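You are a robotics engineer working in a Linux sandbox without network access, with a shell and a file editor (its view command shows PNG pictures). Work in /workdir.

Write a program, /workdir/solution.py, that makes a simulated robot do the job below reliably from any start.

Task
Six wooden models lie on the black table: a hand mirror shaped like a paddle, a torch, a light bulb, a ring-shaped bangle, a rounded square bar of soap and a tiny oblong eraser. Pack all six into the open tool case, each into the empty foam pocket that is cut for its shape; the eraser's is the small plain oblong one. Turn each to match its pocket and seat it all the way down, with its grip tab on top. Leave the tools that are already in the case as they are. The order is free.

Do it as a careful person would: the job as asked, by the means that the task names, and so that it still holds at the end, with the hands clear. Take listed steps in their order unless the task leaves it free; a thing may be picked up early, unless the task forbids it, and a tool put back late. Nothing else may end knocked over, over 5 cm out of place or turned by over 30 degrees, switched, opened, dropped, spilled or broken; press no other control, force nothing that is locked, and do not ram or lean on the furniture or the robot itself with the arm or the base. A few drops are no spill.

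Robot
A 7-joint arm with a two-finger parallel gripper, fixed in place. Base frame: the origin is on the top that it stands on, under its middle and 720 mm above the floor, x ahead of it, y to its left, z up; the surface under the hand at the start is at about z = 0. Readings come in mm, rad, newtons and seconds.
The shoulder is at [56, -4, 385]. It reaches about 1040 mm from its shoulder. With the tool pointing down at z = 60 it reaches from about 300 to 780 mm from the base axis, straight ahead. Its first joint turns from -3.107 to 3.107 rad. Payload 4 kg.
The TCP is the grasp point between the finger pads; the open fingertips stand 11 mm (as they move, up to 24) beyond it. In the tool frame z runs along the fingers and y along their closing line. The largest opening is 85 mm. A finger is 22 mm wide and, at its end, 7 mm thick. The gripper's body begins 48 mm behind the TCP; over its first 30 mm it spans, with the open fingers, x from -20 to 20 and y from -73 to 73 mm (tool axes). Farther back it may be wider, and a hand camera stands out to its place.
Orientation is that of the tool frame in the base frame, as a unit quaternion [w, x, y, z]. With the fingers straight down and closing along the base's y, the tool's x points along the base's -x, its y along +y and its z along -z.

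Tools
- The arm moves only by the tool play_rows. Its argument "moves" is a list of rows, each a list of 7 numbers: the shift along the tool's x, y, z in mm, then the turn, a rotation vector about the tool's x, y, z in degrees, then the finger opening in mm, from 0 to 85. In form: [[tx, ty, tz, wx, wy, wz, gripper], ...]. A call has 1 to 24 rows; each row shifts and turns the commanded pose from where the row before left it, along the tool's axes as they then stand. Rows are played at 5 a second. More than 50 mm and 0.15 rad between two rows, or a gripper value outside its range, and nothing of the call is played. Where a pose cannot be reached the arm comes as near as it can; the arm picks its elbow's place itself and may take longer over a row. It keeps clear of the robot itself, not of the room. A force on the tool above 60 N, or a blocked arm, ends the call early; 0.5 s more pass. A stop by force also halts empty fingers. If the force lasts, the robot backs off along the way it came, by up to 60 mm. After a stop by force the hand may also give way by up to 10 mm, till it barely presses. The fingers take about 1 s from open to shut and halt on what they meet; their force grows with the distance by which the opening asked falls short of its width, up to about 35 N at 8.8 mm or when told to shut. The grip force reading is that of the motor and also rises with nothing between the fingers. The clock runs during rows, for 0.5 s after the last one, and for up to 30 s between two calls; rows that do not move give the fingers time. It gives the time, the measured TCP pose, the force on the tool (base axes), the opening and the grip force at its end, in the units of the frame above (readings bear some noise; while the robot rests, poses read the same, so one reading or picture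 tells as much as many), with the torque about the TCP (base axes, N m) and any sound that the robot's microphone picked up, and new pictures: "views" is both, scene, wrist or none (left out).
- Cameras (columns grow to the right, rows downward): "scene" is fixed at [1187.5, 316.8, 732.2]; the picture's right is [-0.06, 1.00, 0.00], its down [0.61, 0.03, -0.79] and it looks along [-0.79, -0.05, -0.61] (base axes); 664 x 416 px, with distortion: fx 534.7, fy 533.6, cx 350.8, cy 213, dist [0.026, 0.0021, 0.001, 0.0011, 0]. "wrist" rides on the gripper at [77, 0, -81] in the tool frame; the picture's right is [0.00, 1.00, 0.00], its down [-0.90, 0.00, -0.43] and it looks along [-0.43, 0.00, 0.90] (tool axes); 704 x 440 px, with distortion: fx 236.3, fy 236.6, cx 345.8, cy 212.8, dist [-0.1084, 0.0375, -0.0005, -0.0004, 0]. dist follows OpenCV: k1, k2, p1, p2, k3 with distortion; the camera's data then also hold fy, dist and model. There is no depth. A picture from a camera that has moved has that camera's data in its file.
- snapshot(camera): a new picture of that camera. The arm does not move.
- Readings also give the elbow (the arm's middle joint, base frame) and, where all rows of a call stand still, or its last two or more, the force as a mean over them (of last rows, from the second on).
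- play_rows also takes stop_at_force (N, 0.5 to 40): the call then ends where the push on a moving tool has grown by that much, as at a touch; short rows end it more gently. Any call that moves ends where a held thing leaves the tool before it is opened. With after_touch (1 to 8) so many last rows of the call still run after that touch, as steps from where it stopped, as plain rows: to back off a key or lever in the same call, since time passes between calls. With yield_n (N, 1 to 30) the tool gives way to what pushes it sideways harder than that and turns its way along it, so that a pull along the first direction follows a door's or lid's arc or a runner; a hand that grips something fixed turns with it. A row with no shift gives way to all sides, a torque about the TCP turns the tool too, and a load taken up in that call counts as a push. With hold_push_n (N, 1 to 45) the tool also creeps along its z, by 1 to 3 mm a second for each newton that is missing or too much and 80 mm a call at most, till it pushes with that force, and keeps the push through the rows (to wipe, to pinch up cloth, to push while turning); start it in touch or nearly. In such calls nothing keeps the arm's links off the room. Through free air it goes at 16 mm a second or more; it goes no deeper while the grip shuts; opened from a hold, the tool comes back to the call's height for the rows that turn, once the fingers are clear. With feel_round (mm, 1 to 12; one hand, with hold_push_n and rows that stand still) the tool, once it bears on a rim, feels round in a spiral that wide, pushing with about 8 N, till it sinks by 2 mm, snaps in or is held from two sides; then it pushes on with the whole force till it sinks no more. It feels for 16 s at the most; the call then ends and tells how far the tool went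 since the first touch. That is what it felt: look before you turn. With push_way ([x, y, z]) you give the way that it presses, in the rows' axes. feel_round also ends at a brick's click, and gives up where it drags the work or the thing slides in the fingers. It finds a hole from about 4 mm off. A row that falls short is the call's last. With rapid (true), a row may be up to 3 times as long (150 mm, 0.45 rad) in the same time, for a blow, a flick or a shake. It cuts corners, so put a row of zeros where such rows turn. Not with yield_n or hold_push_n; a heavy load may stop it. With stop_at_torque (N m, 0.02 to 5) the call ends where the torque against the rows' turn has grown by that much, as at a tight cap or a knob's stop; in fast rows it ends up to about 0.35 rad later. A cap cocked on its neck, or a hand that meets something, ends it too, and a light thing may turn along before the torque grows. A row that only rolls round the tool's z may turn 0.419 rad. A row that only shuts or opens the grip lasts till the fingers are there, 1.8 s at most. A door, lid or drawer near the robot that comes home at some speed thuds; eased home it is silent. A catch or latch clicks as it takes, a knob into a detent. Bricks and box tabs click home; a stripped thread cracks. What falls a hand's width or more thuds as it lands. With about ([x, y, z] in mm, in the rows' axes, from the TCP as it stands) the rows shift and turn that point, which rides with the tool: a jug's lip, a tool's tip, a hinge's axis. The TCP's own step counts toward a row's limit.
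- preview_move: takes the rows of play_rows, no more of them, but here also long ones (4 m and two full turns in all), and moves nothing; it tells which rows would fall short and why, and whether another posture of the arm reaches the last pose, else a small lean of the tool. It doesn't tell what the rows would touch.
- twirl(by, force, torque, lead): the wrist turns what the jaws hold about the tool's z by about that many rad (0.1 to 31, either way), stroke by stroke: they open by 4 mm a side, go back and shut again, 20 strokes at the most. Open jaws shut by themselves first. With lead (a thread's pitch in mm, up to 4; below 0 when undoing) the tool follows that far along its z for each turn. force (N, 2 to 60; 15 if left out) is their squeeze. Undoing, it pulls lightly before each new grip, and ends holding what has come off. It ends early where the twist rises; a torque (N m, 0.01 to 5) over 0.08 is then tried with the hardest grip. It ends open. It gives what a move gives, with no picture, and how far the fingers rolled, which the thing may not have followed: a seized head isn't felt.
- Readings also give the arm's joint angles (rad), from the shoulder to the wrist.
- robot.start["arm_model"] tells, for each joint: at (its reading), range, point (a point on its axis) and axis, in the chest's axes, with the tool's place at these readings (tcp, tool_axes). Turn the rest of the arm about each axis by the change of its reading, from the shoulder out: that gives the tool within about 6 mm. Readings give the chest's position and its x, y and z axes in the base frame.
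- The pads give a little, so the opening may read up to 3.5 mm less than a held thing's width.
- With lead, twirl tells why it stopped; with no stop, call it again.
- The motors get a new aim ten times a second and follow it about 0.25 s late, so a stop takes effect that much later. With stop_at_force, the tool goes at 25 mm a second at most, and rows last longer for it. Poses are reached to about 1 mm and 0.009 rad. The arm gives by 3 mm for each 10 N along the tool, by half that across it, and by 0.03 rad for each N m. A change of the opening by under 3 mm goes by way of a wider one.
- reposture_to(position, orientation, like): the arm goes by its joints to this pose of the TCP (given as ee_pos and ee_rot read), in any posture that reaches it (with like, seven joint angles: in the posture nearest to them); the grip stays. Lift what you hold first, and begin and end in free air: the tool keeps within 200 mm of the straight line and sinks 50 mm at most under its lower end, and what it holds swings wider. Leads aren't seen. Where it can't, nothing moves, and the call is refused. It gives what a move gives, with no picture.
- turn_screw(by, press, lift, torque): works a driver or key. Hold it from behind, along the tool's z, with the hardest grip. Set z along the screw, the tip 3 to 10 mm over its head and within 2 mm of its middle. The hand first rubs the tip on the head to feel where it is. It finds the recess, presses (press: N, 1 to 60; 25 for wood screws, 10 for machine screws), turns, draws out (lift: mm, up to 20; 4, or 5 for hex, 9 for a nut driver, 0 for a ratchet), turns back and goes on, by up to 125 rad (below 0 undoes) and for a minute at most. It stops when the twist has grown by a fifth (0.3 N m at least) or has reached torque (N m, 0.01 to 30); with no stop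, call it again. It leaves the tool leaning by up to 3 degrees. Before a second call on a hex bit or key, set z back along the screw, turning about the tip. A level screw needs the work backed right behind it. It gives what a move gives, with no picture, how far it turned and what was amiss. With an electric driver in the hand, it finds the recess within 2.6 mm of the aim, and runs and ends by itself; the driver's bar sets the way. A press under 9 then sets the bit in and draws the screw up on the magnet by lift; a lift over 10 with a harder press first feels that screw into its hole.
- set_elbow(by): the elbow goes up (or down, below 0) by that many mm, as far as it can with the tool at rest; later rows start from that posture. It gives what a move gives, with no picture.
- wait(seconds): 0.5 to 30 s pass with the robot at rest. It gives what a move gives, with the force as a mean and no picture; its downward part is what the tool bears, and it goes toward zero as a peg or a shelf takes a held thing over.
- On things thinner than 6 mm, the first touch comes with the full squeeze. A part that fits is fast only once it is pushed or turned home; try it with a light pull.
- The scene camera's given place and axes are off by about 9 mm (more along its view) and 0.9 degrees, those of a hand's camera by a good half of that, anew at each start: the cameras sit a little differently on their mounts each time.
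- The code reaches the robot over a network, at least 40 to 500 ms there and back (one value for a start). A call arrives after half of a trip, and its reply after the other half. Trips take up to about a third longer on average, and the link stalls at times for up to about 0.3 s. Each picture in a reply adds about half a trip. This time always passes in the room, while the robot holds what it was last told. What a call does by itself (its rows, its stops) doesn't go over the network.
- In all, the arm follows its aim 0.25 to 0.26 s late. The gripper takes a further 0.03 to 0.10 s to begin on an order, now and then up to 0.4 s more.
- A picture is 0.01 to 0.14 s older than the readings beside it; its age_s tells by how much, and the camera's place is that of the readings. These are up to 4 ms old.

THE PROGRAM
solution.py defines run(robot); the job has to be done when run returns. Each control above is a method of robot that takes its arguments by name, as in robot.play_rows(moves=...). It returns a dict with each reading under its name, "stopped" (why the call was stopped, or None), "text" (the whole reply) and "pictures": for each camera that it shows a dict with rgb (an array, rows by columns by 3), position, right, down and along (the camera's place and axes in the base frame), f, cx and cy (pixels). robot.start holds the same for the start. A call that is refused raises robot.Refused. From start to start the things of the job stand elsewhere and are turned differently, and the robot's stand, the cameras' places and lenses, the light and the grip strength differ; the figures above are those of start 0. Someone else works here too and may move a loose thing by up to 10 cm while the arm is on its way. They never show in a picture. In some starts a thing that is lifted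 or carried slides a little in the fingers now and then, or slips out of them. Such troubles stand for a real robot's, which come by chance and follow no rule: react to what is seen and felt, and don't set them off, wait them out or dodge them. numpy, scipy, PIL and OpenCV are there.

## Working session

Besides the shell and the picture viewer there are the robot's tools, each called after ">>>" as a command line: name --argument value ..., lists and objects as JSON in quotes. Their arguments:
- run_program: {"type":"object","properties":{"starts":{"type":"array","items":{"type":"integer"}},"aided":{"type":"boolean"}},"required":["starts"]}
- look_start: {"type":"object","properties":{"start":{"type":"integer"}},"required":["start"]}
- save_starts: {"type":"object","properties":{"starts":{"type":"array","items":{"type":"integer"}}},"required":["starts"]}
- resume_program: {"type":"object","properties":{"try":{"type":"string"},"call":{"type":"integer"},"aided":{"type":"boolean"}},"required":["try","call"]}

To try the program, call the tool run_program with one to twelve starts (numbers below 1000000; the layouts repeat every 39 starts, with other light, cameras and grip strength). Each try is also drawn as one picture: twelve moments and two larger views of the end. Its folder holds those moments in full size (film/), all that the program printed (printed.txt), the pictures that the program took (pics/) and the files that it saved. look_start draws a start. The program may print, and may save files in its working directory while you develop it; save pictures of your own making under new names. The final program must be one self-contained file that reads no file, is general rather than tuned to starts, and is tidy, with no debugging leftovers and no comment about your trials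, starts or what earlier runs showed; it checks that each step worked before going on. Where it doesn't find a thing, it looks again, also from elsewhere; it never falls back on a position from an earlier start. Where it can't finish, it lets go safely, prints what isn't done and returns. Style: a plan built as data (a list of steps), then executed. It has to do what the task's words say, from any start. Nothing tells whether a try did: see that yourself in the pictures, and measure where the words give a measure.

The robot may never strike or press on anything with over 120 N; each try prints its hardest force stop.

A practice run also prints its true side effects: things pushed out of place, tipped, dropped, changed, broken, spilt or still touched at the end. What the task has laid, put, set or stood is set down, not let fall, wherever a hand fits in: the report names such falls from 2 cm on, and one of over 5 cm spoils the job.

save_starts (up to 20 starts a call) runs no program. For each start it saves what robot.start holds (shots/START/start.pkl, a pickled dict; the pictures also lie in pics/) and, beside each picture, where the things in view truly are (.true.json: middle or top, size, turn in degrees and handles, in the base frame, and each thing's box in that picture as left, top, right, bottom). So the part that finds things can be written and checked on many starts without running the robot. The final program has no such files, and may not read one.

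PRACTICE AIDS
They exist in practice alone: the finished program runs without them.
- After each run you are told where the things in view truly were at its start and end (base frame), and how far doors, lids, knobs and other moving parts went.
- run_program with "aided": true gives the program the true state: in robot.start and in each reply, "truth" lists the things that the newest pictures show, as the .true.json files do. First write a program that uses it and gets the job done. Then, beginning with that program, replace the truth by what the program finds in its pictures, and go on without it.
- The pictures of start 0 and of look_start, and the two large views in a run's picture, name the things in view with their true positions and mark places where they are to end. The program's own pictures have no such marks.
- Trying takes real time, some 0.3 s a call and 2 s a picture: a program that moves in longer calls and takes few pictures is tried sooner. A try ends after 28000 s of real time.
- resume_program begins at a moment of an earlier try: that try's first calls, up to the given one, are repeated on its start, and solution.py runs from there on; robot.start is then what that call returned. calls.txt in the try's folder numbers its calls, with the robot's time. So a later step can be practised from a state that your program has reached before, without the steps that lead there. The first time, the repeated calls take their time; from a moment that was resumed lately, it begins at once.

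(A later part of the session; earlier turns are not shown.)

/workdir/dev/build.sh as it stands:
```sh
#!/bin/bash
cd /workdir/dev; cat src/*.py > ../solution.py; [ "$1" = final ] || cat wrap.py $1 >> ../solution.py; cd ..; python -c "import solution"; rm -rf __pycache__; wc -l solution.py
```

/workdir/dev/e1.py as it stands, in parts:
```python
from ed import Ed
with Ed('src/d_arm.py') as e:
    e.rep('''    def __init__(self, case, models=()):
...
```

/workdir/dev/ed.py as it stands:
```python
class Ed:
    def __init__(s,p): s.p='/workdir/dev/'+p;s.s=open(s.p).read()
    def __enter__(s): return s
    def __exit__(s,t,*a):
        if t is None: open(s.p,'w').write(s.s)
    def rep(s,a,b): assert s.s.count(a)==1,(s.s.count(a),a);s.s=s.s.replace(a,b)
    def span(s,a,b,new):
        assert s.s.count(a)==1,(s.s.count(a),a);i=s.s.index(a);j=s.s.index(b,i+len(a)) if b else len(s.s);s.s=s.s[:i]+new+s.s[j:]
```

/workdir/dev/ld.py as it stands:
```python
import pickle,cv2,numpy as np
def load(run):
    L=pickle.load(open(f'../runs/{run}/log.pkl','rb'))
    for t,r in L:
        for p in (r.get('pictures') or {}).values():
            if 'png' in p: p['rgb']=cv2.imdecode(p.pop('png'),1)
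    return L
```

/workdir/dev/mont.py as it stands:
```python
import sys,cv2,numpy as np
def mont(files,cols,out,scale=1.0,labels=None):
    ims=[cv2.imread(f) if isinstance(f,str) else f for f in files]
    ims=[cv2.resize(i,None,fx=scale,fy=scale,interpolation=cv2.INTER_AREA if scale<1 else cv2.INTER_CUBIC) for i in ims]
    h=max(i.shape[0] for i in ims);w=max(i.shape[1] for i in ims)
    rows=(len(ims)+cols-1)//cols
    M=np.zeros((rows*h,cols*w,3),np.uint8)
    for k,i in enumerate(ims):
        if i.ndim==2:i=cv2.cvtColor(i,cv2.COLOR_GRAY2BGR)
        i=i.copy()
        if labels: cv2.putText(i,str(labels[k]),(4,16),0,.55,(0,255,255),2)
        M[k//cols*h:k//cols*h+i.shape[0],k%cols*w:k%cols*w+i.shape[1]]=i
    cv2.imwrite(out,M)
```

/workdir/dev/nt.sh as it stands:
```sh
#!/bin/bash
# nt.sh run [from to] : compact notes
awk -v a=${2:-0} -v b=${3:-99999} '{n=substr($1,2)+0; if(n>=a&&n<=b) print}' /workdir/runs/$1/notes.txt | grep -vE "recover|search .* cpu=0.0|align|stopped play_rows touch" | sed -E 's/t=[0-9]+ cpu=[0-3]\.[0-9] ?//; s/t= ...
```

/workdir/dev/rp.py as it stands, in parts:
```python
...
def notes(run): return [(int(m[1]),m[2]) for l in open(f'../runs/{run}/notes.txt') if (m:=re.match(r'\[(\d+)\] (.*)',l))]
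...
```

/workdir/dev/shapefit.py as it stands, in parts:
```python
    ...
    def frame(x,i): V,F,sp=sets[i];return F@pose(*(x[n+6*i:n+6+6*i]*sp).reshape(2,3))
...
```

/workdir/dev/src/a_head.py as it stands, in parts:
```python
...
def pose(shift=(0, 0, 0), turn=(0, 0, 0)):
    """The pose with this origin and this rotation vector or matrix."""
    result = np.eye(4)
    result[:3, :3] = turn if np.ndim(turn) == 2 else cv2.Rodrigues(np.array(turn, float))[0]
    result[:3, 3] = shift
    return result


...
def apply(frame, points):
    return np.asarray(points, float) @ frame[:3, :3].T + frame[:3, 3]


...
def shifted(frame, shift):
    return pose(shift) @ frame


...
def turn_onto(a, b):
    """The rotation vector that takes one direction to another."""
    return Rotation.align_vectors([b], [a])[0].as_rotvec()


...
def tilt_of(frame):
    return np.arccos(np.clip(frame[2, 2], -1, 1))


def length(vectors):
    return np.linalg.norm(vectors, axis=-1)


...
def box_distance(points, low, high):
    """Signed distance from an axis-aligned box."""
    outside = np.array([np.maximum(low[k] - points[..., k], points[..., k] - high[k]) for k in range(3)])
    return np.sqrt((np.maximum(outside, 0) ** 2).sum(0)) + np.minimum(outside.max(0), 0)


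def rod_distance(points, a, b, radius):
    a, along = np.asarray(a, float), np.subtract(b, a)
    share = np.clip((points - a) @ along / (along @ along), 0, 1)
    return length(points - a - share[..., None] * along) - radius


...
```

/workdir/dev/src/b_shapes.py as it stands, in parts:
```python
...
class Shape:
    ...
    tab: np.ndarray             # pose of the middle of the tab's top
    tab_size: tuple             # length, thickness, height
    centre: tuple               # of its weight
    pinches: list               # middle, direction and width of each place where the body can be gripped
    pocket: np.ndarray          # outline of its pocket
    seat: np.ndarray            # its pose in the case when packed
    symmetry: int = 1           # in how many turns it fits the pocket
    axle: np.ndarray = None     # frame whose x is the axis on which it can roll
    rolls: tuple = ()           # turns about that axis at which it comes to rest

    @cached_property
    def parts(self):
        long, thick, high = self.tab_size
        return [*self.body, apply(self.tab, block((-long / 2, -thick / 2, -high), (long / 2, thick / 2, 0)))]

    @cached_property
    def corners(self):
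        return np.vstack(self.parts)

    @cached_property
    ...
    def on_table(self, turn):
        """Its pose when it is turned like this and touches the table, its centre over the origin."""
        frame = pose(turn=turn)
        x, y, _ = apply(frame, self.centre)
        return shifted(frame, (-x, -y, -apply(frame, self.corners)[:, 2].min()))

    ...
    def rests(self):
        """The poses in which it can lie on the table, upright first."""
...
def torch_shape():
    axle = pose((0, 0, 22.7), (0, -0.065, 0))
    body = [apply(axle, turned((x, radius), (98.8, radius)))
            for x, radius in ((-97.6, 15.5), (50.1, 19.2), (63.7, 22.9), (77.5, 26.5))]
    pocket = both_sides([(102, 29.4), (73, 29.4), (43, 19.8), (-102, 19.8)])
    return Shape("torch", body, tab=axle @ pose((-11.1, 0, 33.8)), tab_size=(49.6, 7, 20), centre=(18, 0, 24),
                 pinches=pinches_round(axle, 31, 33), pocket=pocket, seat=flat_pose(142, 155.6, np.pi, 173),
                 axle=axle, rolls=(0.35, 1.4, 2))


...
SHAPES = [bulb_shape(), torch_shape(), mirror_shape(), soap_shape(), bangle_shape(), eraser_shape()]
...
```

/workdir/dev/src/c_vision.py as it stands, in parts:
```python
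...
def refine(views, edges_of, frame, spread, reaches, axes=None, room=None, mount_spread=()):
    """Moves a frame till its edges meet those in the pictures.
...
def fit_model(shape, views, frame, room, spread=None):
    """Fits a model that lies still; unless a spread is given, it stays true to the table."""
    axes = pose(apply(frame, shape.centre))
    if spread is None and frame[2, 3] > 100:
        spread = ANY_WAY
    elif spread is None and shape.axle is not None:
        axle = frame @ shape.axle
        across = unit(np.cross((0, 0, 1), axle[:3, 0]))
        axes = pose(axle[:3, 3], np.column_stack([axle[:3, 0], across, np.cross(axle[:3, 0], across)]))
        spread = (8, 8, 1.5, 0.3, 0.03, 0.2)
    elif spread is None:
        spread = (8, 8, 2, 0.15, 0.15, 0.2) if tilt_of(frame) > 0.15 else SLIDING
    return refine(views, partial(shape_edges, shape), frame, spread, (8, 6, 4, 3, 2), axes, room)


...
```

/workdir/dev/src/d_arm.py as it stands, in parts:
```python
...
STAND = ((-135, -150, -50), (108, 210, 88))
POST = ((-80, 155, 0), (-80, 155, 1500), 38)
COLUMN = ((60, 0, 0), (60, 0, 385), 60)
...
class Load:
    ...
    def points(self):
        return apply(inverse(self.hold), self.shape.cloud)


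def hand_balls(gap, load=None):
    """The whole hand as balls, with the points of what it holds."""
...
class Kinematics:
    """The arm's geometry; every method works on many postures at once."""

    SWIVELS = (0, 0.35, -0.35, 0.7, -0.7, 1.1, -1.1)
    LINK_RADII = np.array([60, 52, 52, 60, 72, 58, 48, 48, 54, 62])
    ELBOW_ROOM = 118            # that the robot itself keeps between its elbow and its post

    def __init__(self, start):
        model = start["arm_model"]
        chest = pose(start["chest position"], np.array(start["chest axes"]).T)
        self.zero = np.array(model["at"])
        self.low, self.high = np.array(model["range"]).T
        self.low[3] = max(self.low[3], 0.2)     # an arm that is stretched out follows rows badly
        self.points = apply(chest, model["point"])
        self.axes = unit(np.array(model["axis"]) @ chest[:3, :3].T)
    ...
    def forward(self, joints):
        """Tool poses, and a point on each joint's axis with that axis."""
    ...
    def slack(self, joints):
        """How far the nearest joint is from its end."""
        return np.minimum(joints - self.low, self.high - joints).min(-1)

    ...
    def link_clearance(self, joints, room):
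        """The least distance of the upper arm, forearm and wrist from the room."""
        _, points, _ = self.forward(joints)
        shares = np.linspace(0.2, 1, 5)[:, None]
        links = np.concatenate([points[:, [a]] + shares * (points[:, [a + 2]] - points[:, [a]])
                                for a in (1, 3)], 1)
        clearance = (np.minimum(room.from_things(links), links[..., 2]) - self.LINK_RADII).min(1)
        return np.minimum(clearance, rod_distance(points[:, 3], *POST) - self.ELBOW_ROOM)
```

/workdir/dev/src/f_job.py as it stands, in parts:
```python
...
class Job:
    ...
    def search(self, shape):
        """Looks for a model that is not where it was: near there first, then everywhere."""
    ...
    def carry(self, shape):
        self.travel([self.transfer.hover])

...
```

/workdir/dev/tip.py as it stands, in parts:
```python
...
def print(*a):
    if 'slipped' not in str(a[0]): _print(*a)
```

```bash
cd /workdir/dev; export OMP_NUM_THREADS=1 OPENBLAS_NUM_THREADS=1; cat > t22.py <<'E'
from lib import *
import re,collections
MID={'mirror':18,'torch':29,'soap':19.5,'eraser':15.5,'bulb':38,'bangle':16}
for sh in SHAPES:
    print(sh.name,[(round(np.degrees(tilt_of(r))),round(float(apply(r,(0,0,MID[sh.name]))[2]),1),round(float(apply(r,sh.parts[-1])[:,2].min()),1)) for r in sh.rests])
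t=SHAPES[1]
for roll in (2,2.04,2.08,2.12,2.16):
    r=t.on_table(roll*t.axle[:3,0]);print(roll,np.degrees(tilt_of(r)),apply(r,(0,0,29))[2],[round(apply(r,p)[:,2].min(),1) for p in t.parts])
D=collections.defaultdict(list)
for f in glob.glob('../runs/01*/notes.txt')+glob.glob('../runs/00[89]*/notes.txt'):
    for l in open(f):
        m=re.search(r'(approach) (\w+) .*est-true \[(.*?)\] yaw (\S+) tilt ([\d.]+)/(\d+) true \[(.*?)\]',l)
        if m and int(m[6])>30 and float(m[7].split(',')[2])<100:
            D[m[2],int(m[6]),float(m[7].split(',')[2])].append((float(m[3].split(',')[2]),round(float(m[5])-int(m[6]),1)))
for k in sorted(D): print(k,D[k])
E
python t22.py; grep -h "fingers shut" ../runs/01[0-5]*/notes.txt | wc -l; grep -h -B3 "fingers shut" ../runs/01[0-5]*/notes.txt | grep -E "approach|SETB" | sed -E 's/t=[0-9]+ cpu=[0-9.]+//' | cut -c1-110
```

```text
bulb [(0, 38.0, 50.1), (28, 36.4, 45.3), (28, 36.4, 45.3), (55, 31.8, 35.2), (55, 31.8, 35.2), (82, 25.4, 22.6), (82, 25.4, 22.6), (109, 18.8, 2.4), (109, 18.8, 2.4)]
torch [(0, 29.0, 34.1), (20, 27.7, 31.2), (20, 27.7, 31.2), (80, 22.8, 18.3), (80, 22.8, 18.3), (114, 19.2, 2.2), (114, 19.2, 2.2)]
mirror [(0, 18.0, 15.7), (90, 52.1, 48.6), (90, 52.1, 48.6), (154, 17.2, 0.0), (154, 17.2, 0.0)]
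soap [(0, 19.5, 18.9), (90, 30.8, 13.0), (90, 30.8, 27.3), (90, 30.8, 27.3), (90, 30.8, 13.0), (120, 25.0, 0.0), (120, 25.0, 0.0), (144, 17.6, 0.0), (144, 17.6, 0.0), (180, 19.3, 0.0)]
bangle [(0, 16.0, 12.3), (90, 39.3, 3.2), (90, 33.3, 15.4), (90, 38.5, 62.2), (90, 34.1, 9.0), (90, 33.7, 23.7), (90, 33.7, 31.3), (90, 39.1, 66.8), (164, 6.6, 0.0)]
eraser [(0, 15.5, 9.8), (93, 11.7, 0.0), (93, 11.7, 0.0), (127, 11.3, 0.0), (127, 11.3, 0.0), (180, 15.4, 0.0)]
2 114.21564240314673 19.153858757312427 [np.float64(0.0), np.float64(5.9), np.float64(3.1), np.float64(0.4), np.float64(2.2)]
2.04 116.49049567883041 18.973813714140594 [np.float64(0.0), np.float64(5.9), np.float64(3.1), np.float64(0.4), np.float64(1.1)]
2.08 118.76421941461946 18.79186910093057 [np.float64(0.0), np.float64(5.9), np.float64(3.1), np.float64(0.4), np.float64(0.0)]
2.12 121.03668169069834 19.66926493052555 [np.float64(1.1), np.float64(7.0), np.float64(4.2), np.float64(1.5), np.float64(0.0)]
2.16 123.30772957521316 20.518967128545665 [np.float64(2.2), np.float64(8.1), np.float64(5.3), np.float64(2.6), np.float64(0.0)]
('bangle', 164, 7.0) [(0.8, -0.3), (1.0, -0.6)]
('bulb', 72, 27.0) [(0.9, 1.0)]
('bulb', 93, 22.0) [(0.8, -2.2), (0.1, -0.5), (0.5, 0.5), (0.6, -1.0)]
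('bulb', 97, 21.0) [(1.0, -3.2)]
('bulb', 110, 17.0) [(1.1, -0.3)]
('bulb', 110, 18.0) [(0.7, 0.0), (0.4, 0.3), (1.0, -0.3), (1.1, 0.1)]
('eraser', 90, 12.0) [(0.9, -0.8)]
('eraser', 128, 12.0) [(1.2, 0.9), (0.6, 1.3)]
('soap', 90, 31.0) [(2.5, 0.2), (2.2, -0.2), (1.0, -0.3)]
('soap', 122, 26.0) [(1.8, -2.4)]
('soap', 143, 18.0) [(1.6, -0.4)]
('torch', 40, 36.0) [(-0.4, 1.8)]
('torch', 80, 23.0) [(-0.2, 1.7)]
('torch', 100, 20.0) [(1.8, -5.0), (0.8, -3.2), (1.3, -6.2)]
('torch', 117, 18.0) [(1.4, -3.4), (1.4, -1.8), (1.5, -3.2), (1.6, -7.5), (-0.1, -2.9), (1.2, -3.9), (1.3, -3.7), (1.6, -5.6)]
4
[441] approach soap  est-true [0.6, 0.2, 1.6] yaw -0.0 tilt 142.6/143 true [817.0, 405.0, 18.0] z [-17.0, 52.0
[444] SETBACK grasp the fingers shut to 18 mm instead of 67 mm
[97] approach torch  est-true [-0.2, 0.1, -0.3] yaw -0.1 tilt 0.9/0 true [604.0, -147.0, 29.0] z [0.0, 58.0]
[100] SETBACK grasp the fingers shut to 0 mm instead of 7 mm
[231] approach soap  est-true [0.5, -0.3, -0.9] yaw 0.5 tilt 0.0/0 true [363.0, 182.0, 20.0] z [0.0, 39.0]
[234] SETBACK grasp the fingers shut to 0 mm instead of 7 mm
[222] approach bangle  est-true [-0.1, 0.3, 1.2] yaw 1.3 tilt 0.0/0 true [502.0, 80.0, 16.0] z [0.0, 32.0]
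[225] SETBACK grasp the fingers shut to 0 mm instead of 7 mm
```

```bash
cd /workdir/dev; export OMP_NUM_THREADS=1 OPENBLAS_NUM_THREADS=1; cat > t22.py <<'E'
from ed import Ed
with Ed('src/b_shapes.py') as e:
    e.rep('''    @cached_property
    def tilts(self):''','''    def at_rest(self, frame):
        """A tipped model's pose, set right on the table if it all but lies on a face or on its tab."""
        ups = [frame[:3, :3] @ rest[2, :3] for rest in self.rests[1 if self.axle is None else -2:]]
        turn, (x, y, z) = turn_onto(max(ups, key=lambda up: up[2]), (0, 0, 1)), apply(frame, self.centre)
        resting = shifted(self.on_table((pose(turn=turn) @ frame)[:3, :3]), (x, y, 0))
        return resting if length(turn) < 0.15 and abs(apply(resting, self.centre)[2] - z) < 3.5 else frame

    @cached_property
    def tilts(self):''')
    e.rep("rolls=(0.35, 1.4, 2))","rolls=(0.35, 1.4, 2.05))")
    e.rep("# turns about that axis at which it comes to rest","# turns about that axis at which it comes to rest, at last on its tab")
with Ed('src/c_vision.py') as e:
    e.rep('''    return refine(views, partial(shape_edges, shape), frame, spread, (8, 6, 4, 3, 2), axes, room)
''','''    fit = refine(views, partial(shape_edges, shape), frame, spread, (8, 6, 4, 3, 2), axes, room)
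    return replace(fit, frame=shape.at_rest(fit.frame))
''')
E
python t22.py; ./nt.sh 017_start1183 20 45; sed -n 30,42p ../runs/017_start1183/calls.txt | cut -c1-260; grep REFUSED ../runs/017_*/notes.txt | cut -c1-260
```

```text
[32] REFUSED reposture_to it found no way there; nothing moved
[34] REFUSED reposture_to it found no way there; nothing moved
[35] REFUSED reposture_to it found no way there; nothing moved
[37] REFUSED reposture_to it found no way there; nothing moved
[39] survey_table  cpu=13.6 []
30 65.0 s reposture_to
31 67.6 s reposture_to
32 69.4 s reposture_to
33 70.7 s play_rows
34 72.0 s play_rows
35 72.8 s play_rows
36 89.1 s reposture_to
37 92.1 s reposture_to
38 92.9 s play_rows
39 95.3 s reposture_to
40 97.4 s reposture_to
41 99.6 s reposture_to
42 100.4 s play_rows
../runs/017_start1174/notes.txt:[300] REFUSED reposture_to it found no way there; nothing moved
../runs/017_start1178/notes.txt:[232] REFUSED reposture_to it found no way there; nothing moved
../runs/017_start1178/notes.txt:[334] REFUSED reposture_to it found no way there; nothing moved
../runs/017_start1183/notes.txt:[32] REFUSED reposture_to it found no way there; nothing moved
../runs/017_start1183/notes.txt:[34] REFUSED reposture_to it found no way there; nothing moved
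../runs/017_start1183/notes.txt:[35] REFUSED reposture_to it found no way there; nothing moved
../runs/017_start1183/notes.txt:[37] REFUSED reposture_to it found no way there; nothing moved
```

```bash
cd /workdir/dev; export OMP_NUM_THREADS=1 OPENBLAS_NUM_THREADS=1; cat > t22.py <<'E'
from lib import *
import gc
rows=[];ok=[]
for d in sorted(glob.glob('../runs/01[24679]*')):
    L=pickle.load(open(d+'/log.pkl','rb'));K=Kinematics(L[0][2]);q=None
    for i,(n,k,r) in enumerate(L):
        if n=='reposture_to':
            Q=np.linspace(q,k['like'],12);T,P,_=K.forward(Q)
            e=rod_distance(P[:,3],*POST).min()
            balls=hand_balls(85);hb=carry(T,balls[:,:3])
            h=(rod_distance(hb,*POST)-balls[:,3]).min();c=(rod_distance(hb,*COLUMN)-balls[:,3]).min();s=(box_distance(hb,*STAND)-balls[:,3]).min()
            f=rod_distance(P[:,3,None]+np.linspace(0,1,6)[:,None]*(P[:,5]-P[:,3])[:,None],*POST).min()
            v=np.r_[e,f,h,c,s,Q[:,3].max(),np.abs(Q[:,5]).max(),K.slack(Q).min()]
            if 'refused' in r: print(d[8:],i,v.round(2),np.round(k['like'],1))
            else: ok.append(v)
        if 'joint angles' in r: q=np.array(r['joint angles'])
    del L;gc.collect()
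ok=np.array(ok);print(len(ok));print(np.percentile(ok,[0,.2,1,5,99,100],axis=0))
E
python t22.py
```

```text
012_start22 250 [362.2  362.2  591.44 393.79 482.14   1.72   0.27   0.81] [-0.7  0.5  0.5  1.7  1.9 -0.3  0.8]
012_start39 30 [146.68  85.05  80.03 205.11 251.33   1.89   1.18   0.64] [ 1.3  0.2 -0.7  1.9  0.3  1.1  1.1]
012_start39 32 [146.45  85.05  80.03 205.11 251.33   1.89   1.16   0.64] [ 1.3  0.2 -0.7  1.9  0.3  1.1  1.1]
012_start39 33 [146.45  93.92  95.47 222.35 258.19   1.85   1.16   0.69] [ 1.3  0.3 -0.7  1.8  0.3  1.1  0.9]
012_start39 35 [147.73  85.05  80.03 205.11 251.33   1.89   1.15   0.64] [ 1.3  0.2 -0.7  1.9  0.3  1.1  1.1]
012_start4 156 [295.64 295.64 543.88 446.3  563.83   1.5    0.59   0.95] [ 0.5  0.9  0.2  1.4  1.6  0.  -1.7]
014_start52 31 [144.41  77.84  72.67 203.2  254.92   1.88   1.21   0.65] [ 1.3  0.2 -0.7  1.9  0.3  1.1  1. ]
014_start52 32 [144.41  97.58 107.6  240.38 269.49   1.8    1.21   0.73] [ 1.3  0.3 -0.7  1.8  0.3  1.2  0.7]
014_start52 33 [144.78 107.76 127.99 259.93 277.44   1.75   1.21   0.78] [ 1.3  0.3 -0.6  1.8  0.3  1.2  0.6]
014_start52 35 [144.41  97.58 107.6  240.38 269.49   1.8    1.19   0.73] [ 1.3  0.3 -0.7  1.8  0.3  1.2  0.7]
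014_start52 37 [146.16  77.84  72.67 203.2  254.92   1.88   1.19   0.65] [ 1.3  0.2 -0.7  1.9  0.3  1.1  1. ]
014_start52 38 [150.27  92.62  88.91 220.99 261.55   1.84   1.19   0.69] [ 1.3  0.3 -0.7  1.8  0.3  1.2  0.9]
014_start52 40 [146.16  77.84  72.67 203.2  254.92   1.88   1.18   0.65] [ 1.3  0.2 -0.7  1.9  0.3  1.1  1. ]
014_start60 99 [258.06 258.06 404.92 430.61 388.22   1.53   0.74   0.89] [ 1.2  0.9  0.   1.5 -2.  -0.7  1. ]
017_start1174 300 [143.69 130.81 199.11 328.49 444.57   1.62   1.22   0.82] [ 1.4  0.1 -0.1  1.6  0.4  1.1 -0.4]
017_start1178 232 [332.79 332.79 511.5  388.04 560.29   1.71   0.49   0.82] [-0.1  0.8 -0.1  1.2 -1.3  0.3  1.1]
017_start1178 334 [319.49 319.49 514.23 434.23 508.59   1.57   0.51   0.96] [ 0.2  0.8  0.2  1.2 -1.4  0.5  1.2]
017_start1183 32 [145.6   80.32  74.17 201.34 249.24   1.9    1.18   0.63] [ 1.3  0.2 -0.7  1.9  0.3  1.1  1. ]
017_start1183 34 [146.94  80.32  74.17 201.34 249.24   1.9    1.16   0.63] [ 1.3  0.2 -0.7  1.9  0.3  1.1  1. ]
017_start1183 35 [146.99  91.37  90.45 219.56 256.41   1.86   1.16   0.68] [ 1.3  0.3 -0.7  1.9  0.3  1.1  0.9]
017_start1183 37 [147.21  80.32  74.17 201.34 249.24   1.9    1.14   0.63] [ 1.3  0.2 -0.7  1.9  0.3  1.1  1. ]
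5896
[[134.02  79.86  21.21  47.76  19.87   0.29   0.14   0.03]
 [141.43  97.46  51.13  82.74  43.47   0.47   0.21   0.15]
 [148.04 137.91  97.64 130.31  79.66   0.64   0.36   0.24]
 [173.1  172.1  206.6  193.96 147.95   0.8    0.59   0.36]
 [553.37 553.37 790.97 592.37 626.98   2.2    1.71   1.08]
 [581.18 581.18 842.74 616.59 745.12   2.36   1.99   1.16]]
```

```bash
cd /workdir/dev; export OMP_NUM_THREADS=1 OPENBLAS_NUM_THREADS=1; cat > t22.py <<'E'
from ed import Ed
with Ed('src/d_arm.py') as e:
    e.rep('''    ELBOW_ROOM = 118            # that the robot itself keeps between its elbow and its post
''','''    POST_ROOM = np.array([118, 95, 95, 95, 95, 95])     # that the robot keeps between forearm and post
''')
    e.rep('''rod_distance(points[:, 3], *POST) - self.ELBOW_ROOM)''','''(rod_distance(links[:, 4:], *POST) - self.POST_ROOM).min(1))''')
E
python t22.py; (python t3.py $(seq 0 13) > o1.txt &  python t3.py $(seq 14 27) > o2.txt; wait); cat o1.txt o2.txt | grep -cE "NONE|X"; cat o1.txt o2.txt | grep -E "NONE|X"; cat o1.txt o2.txt | wc -l; ./build.sh
```

```text
0
28
1888 solution.py
```

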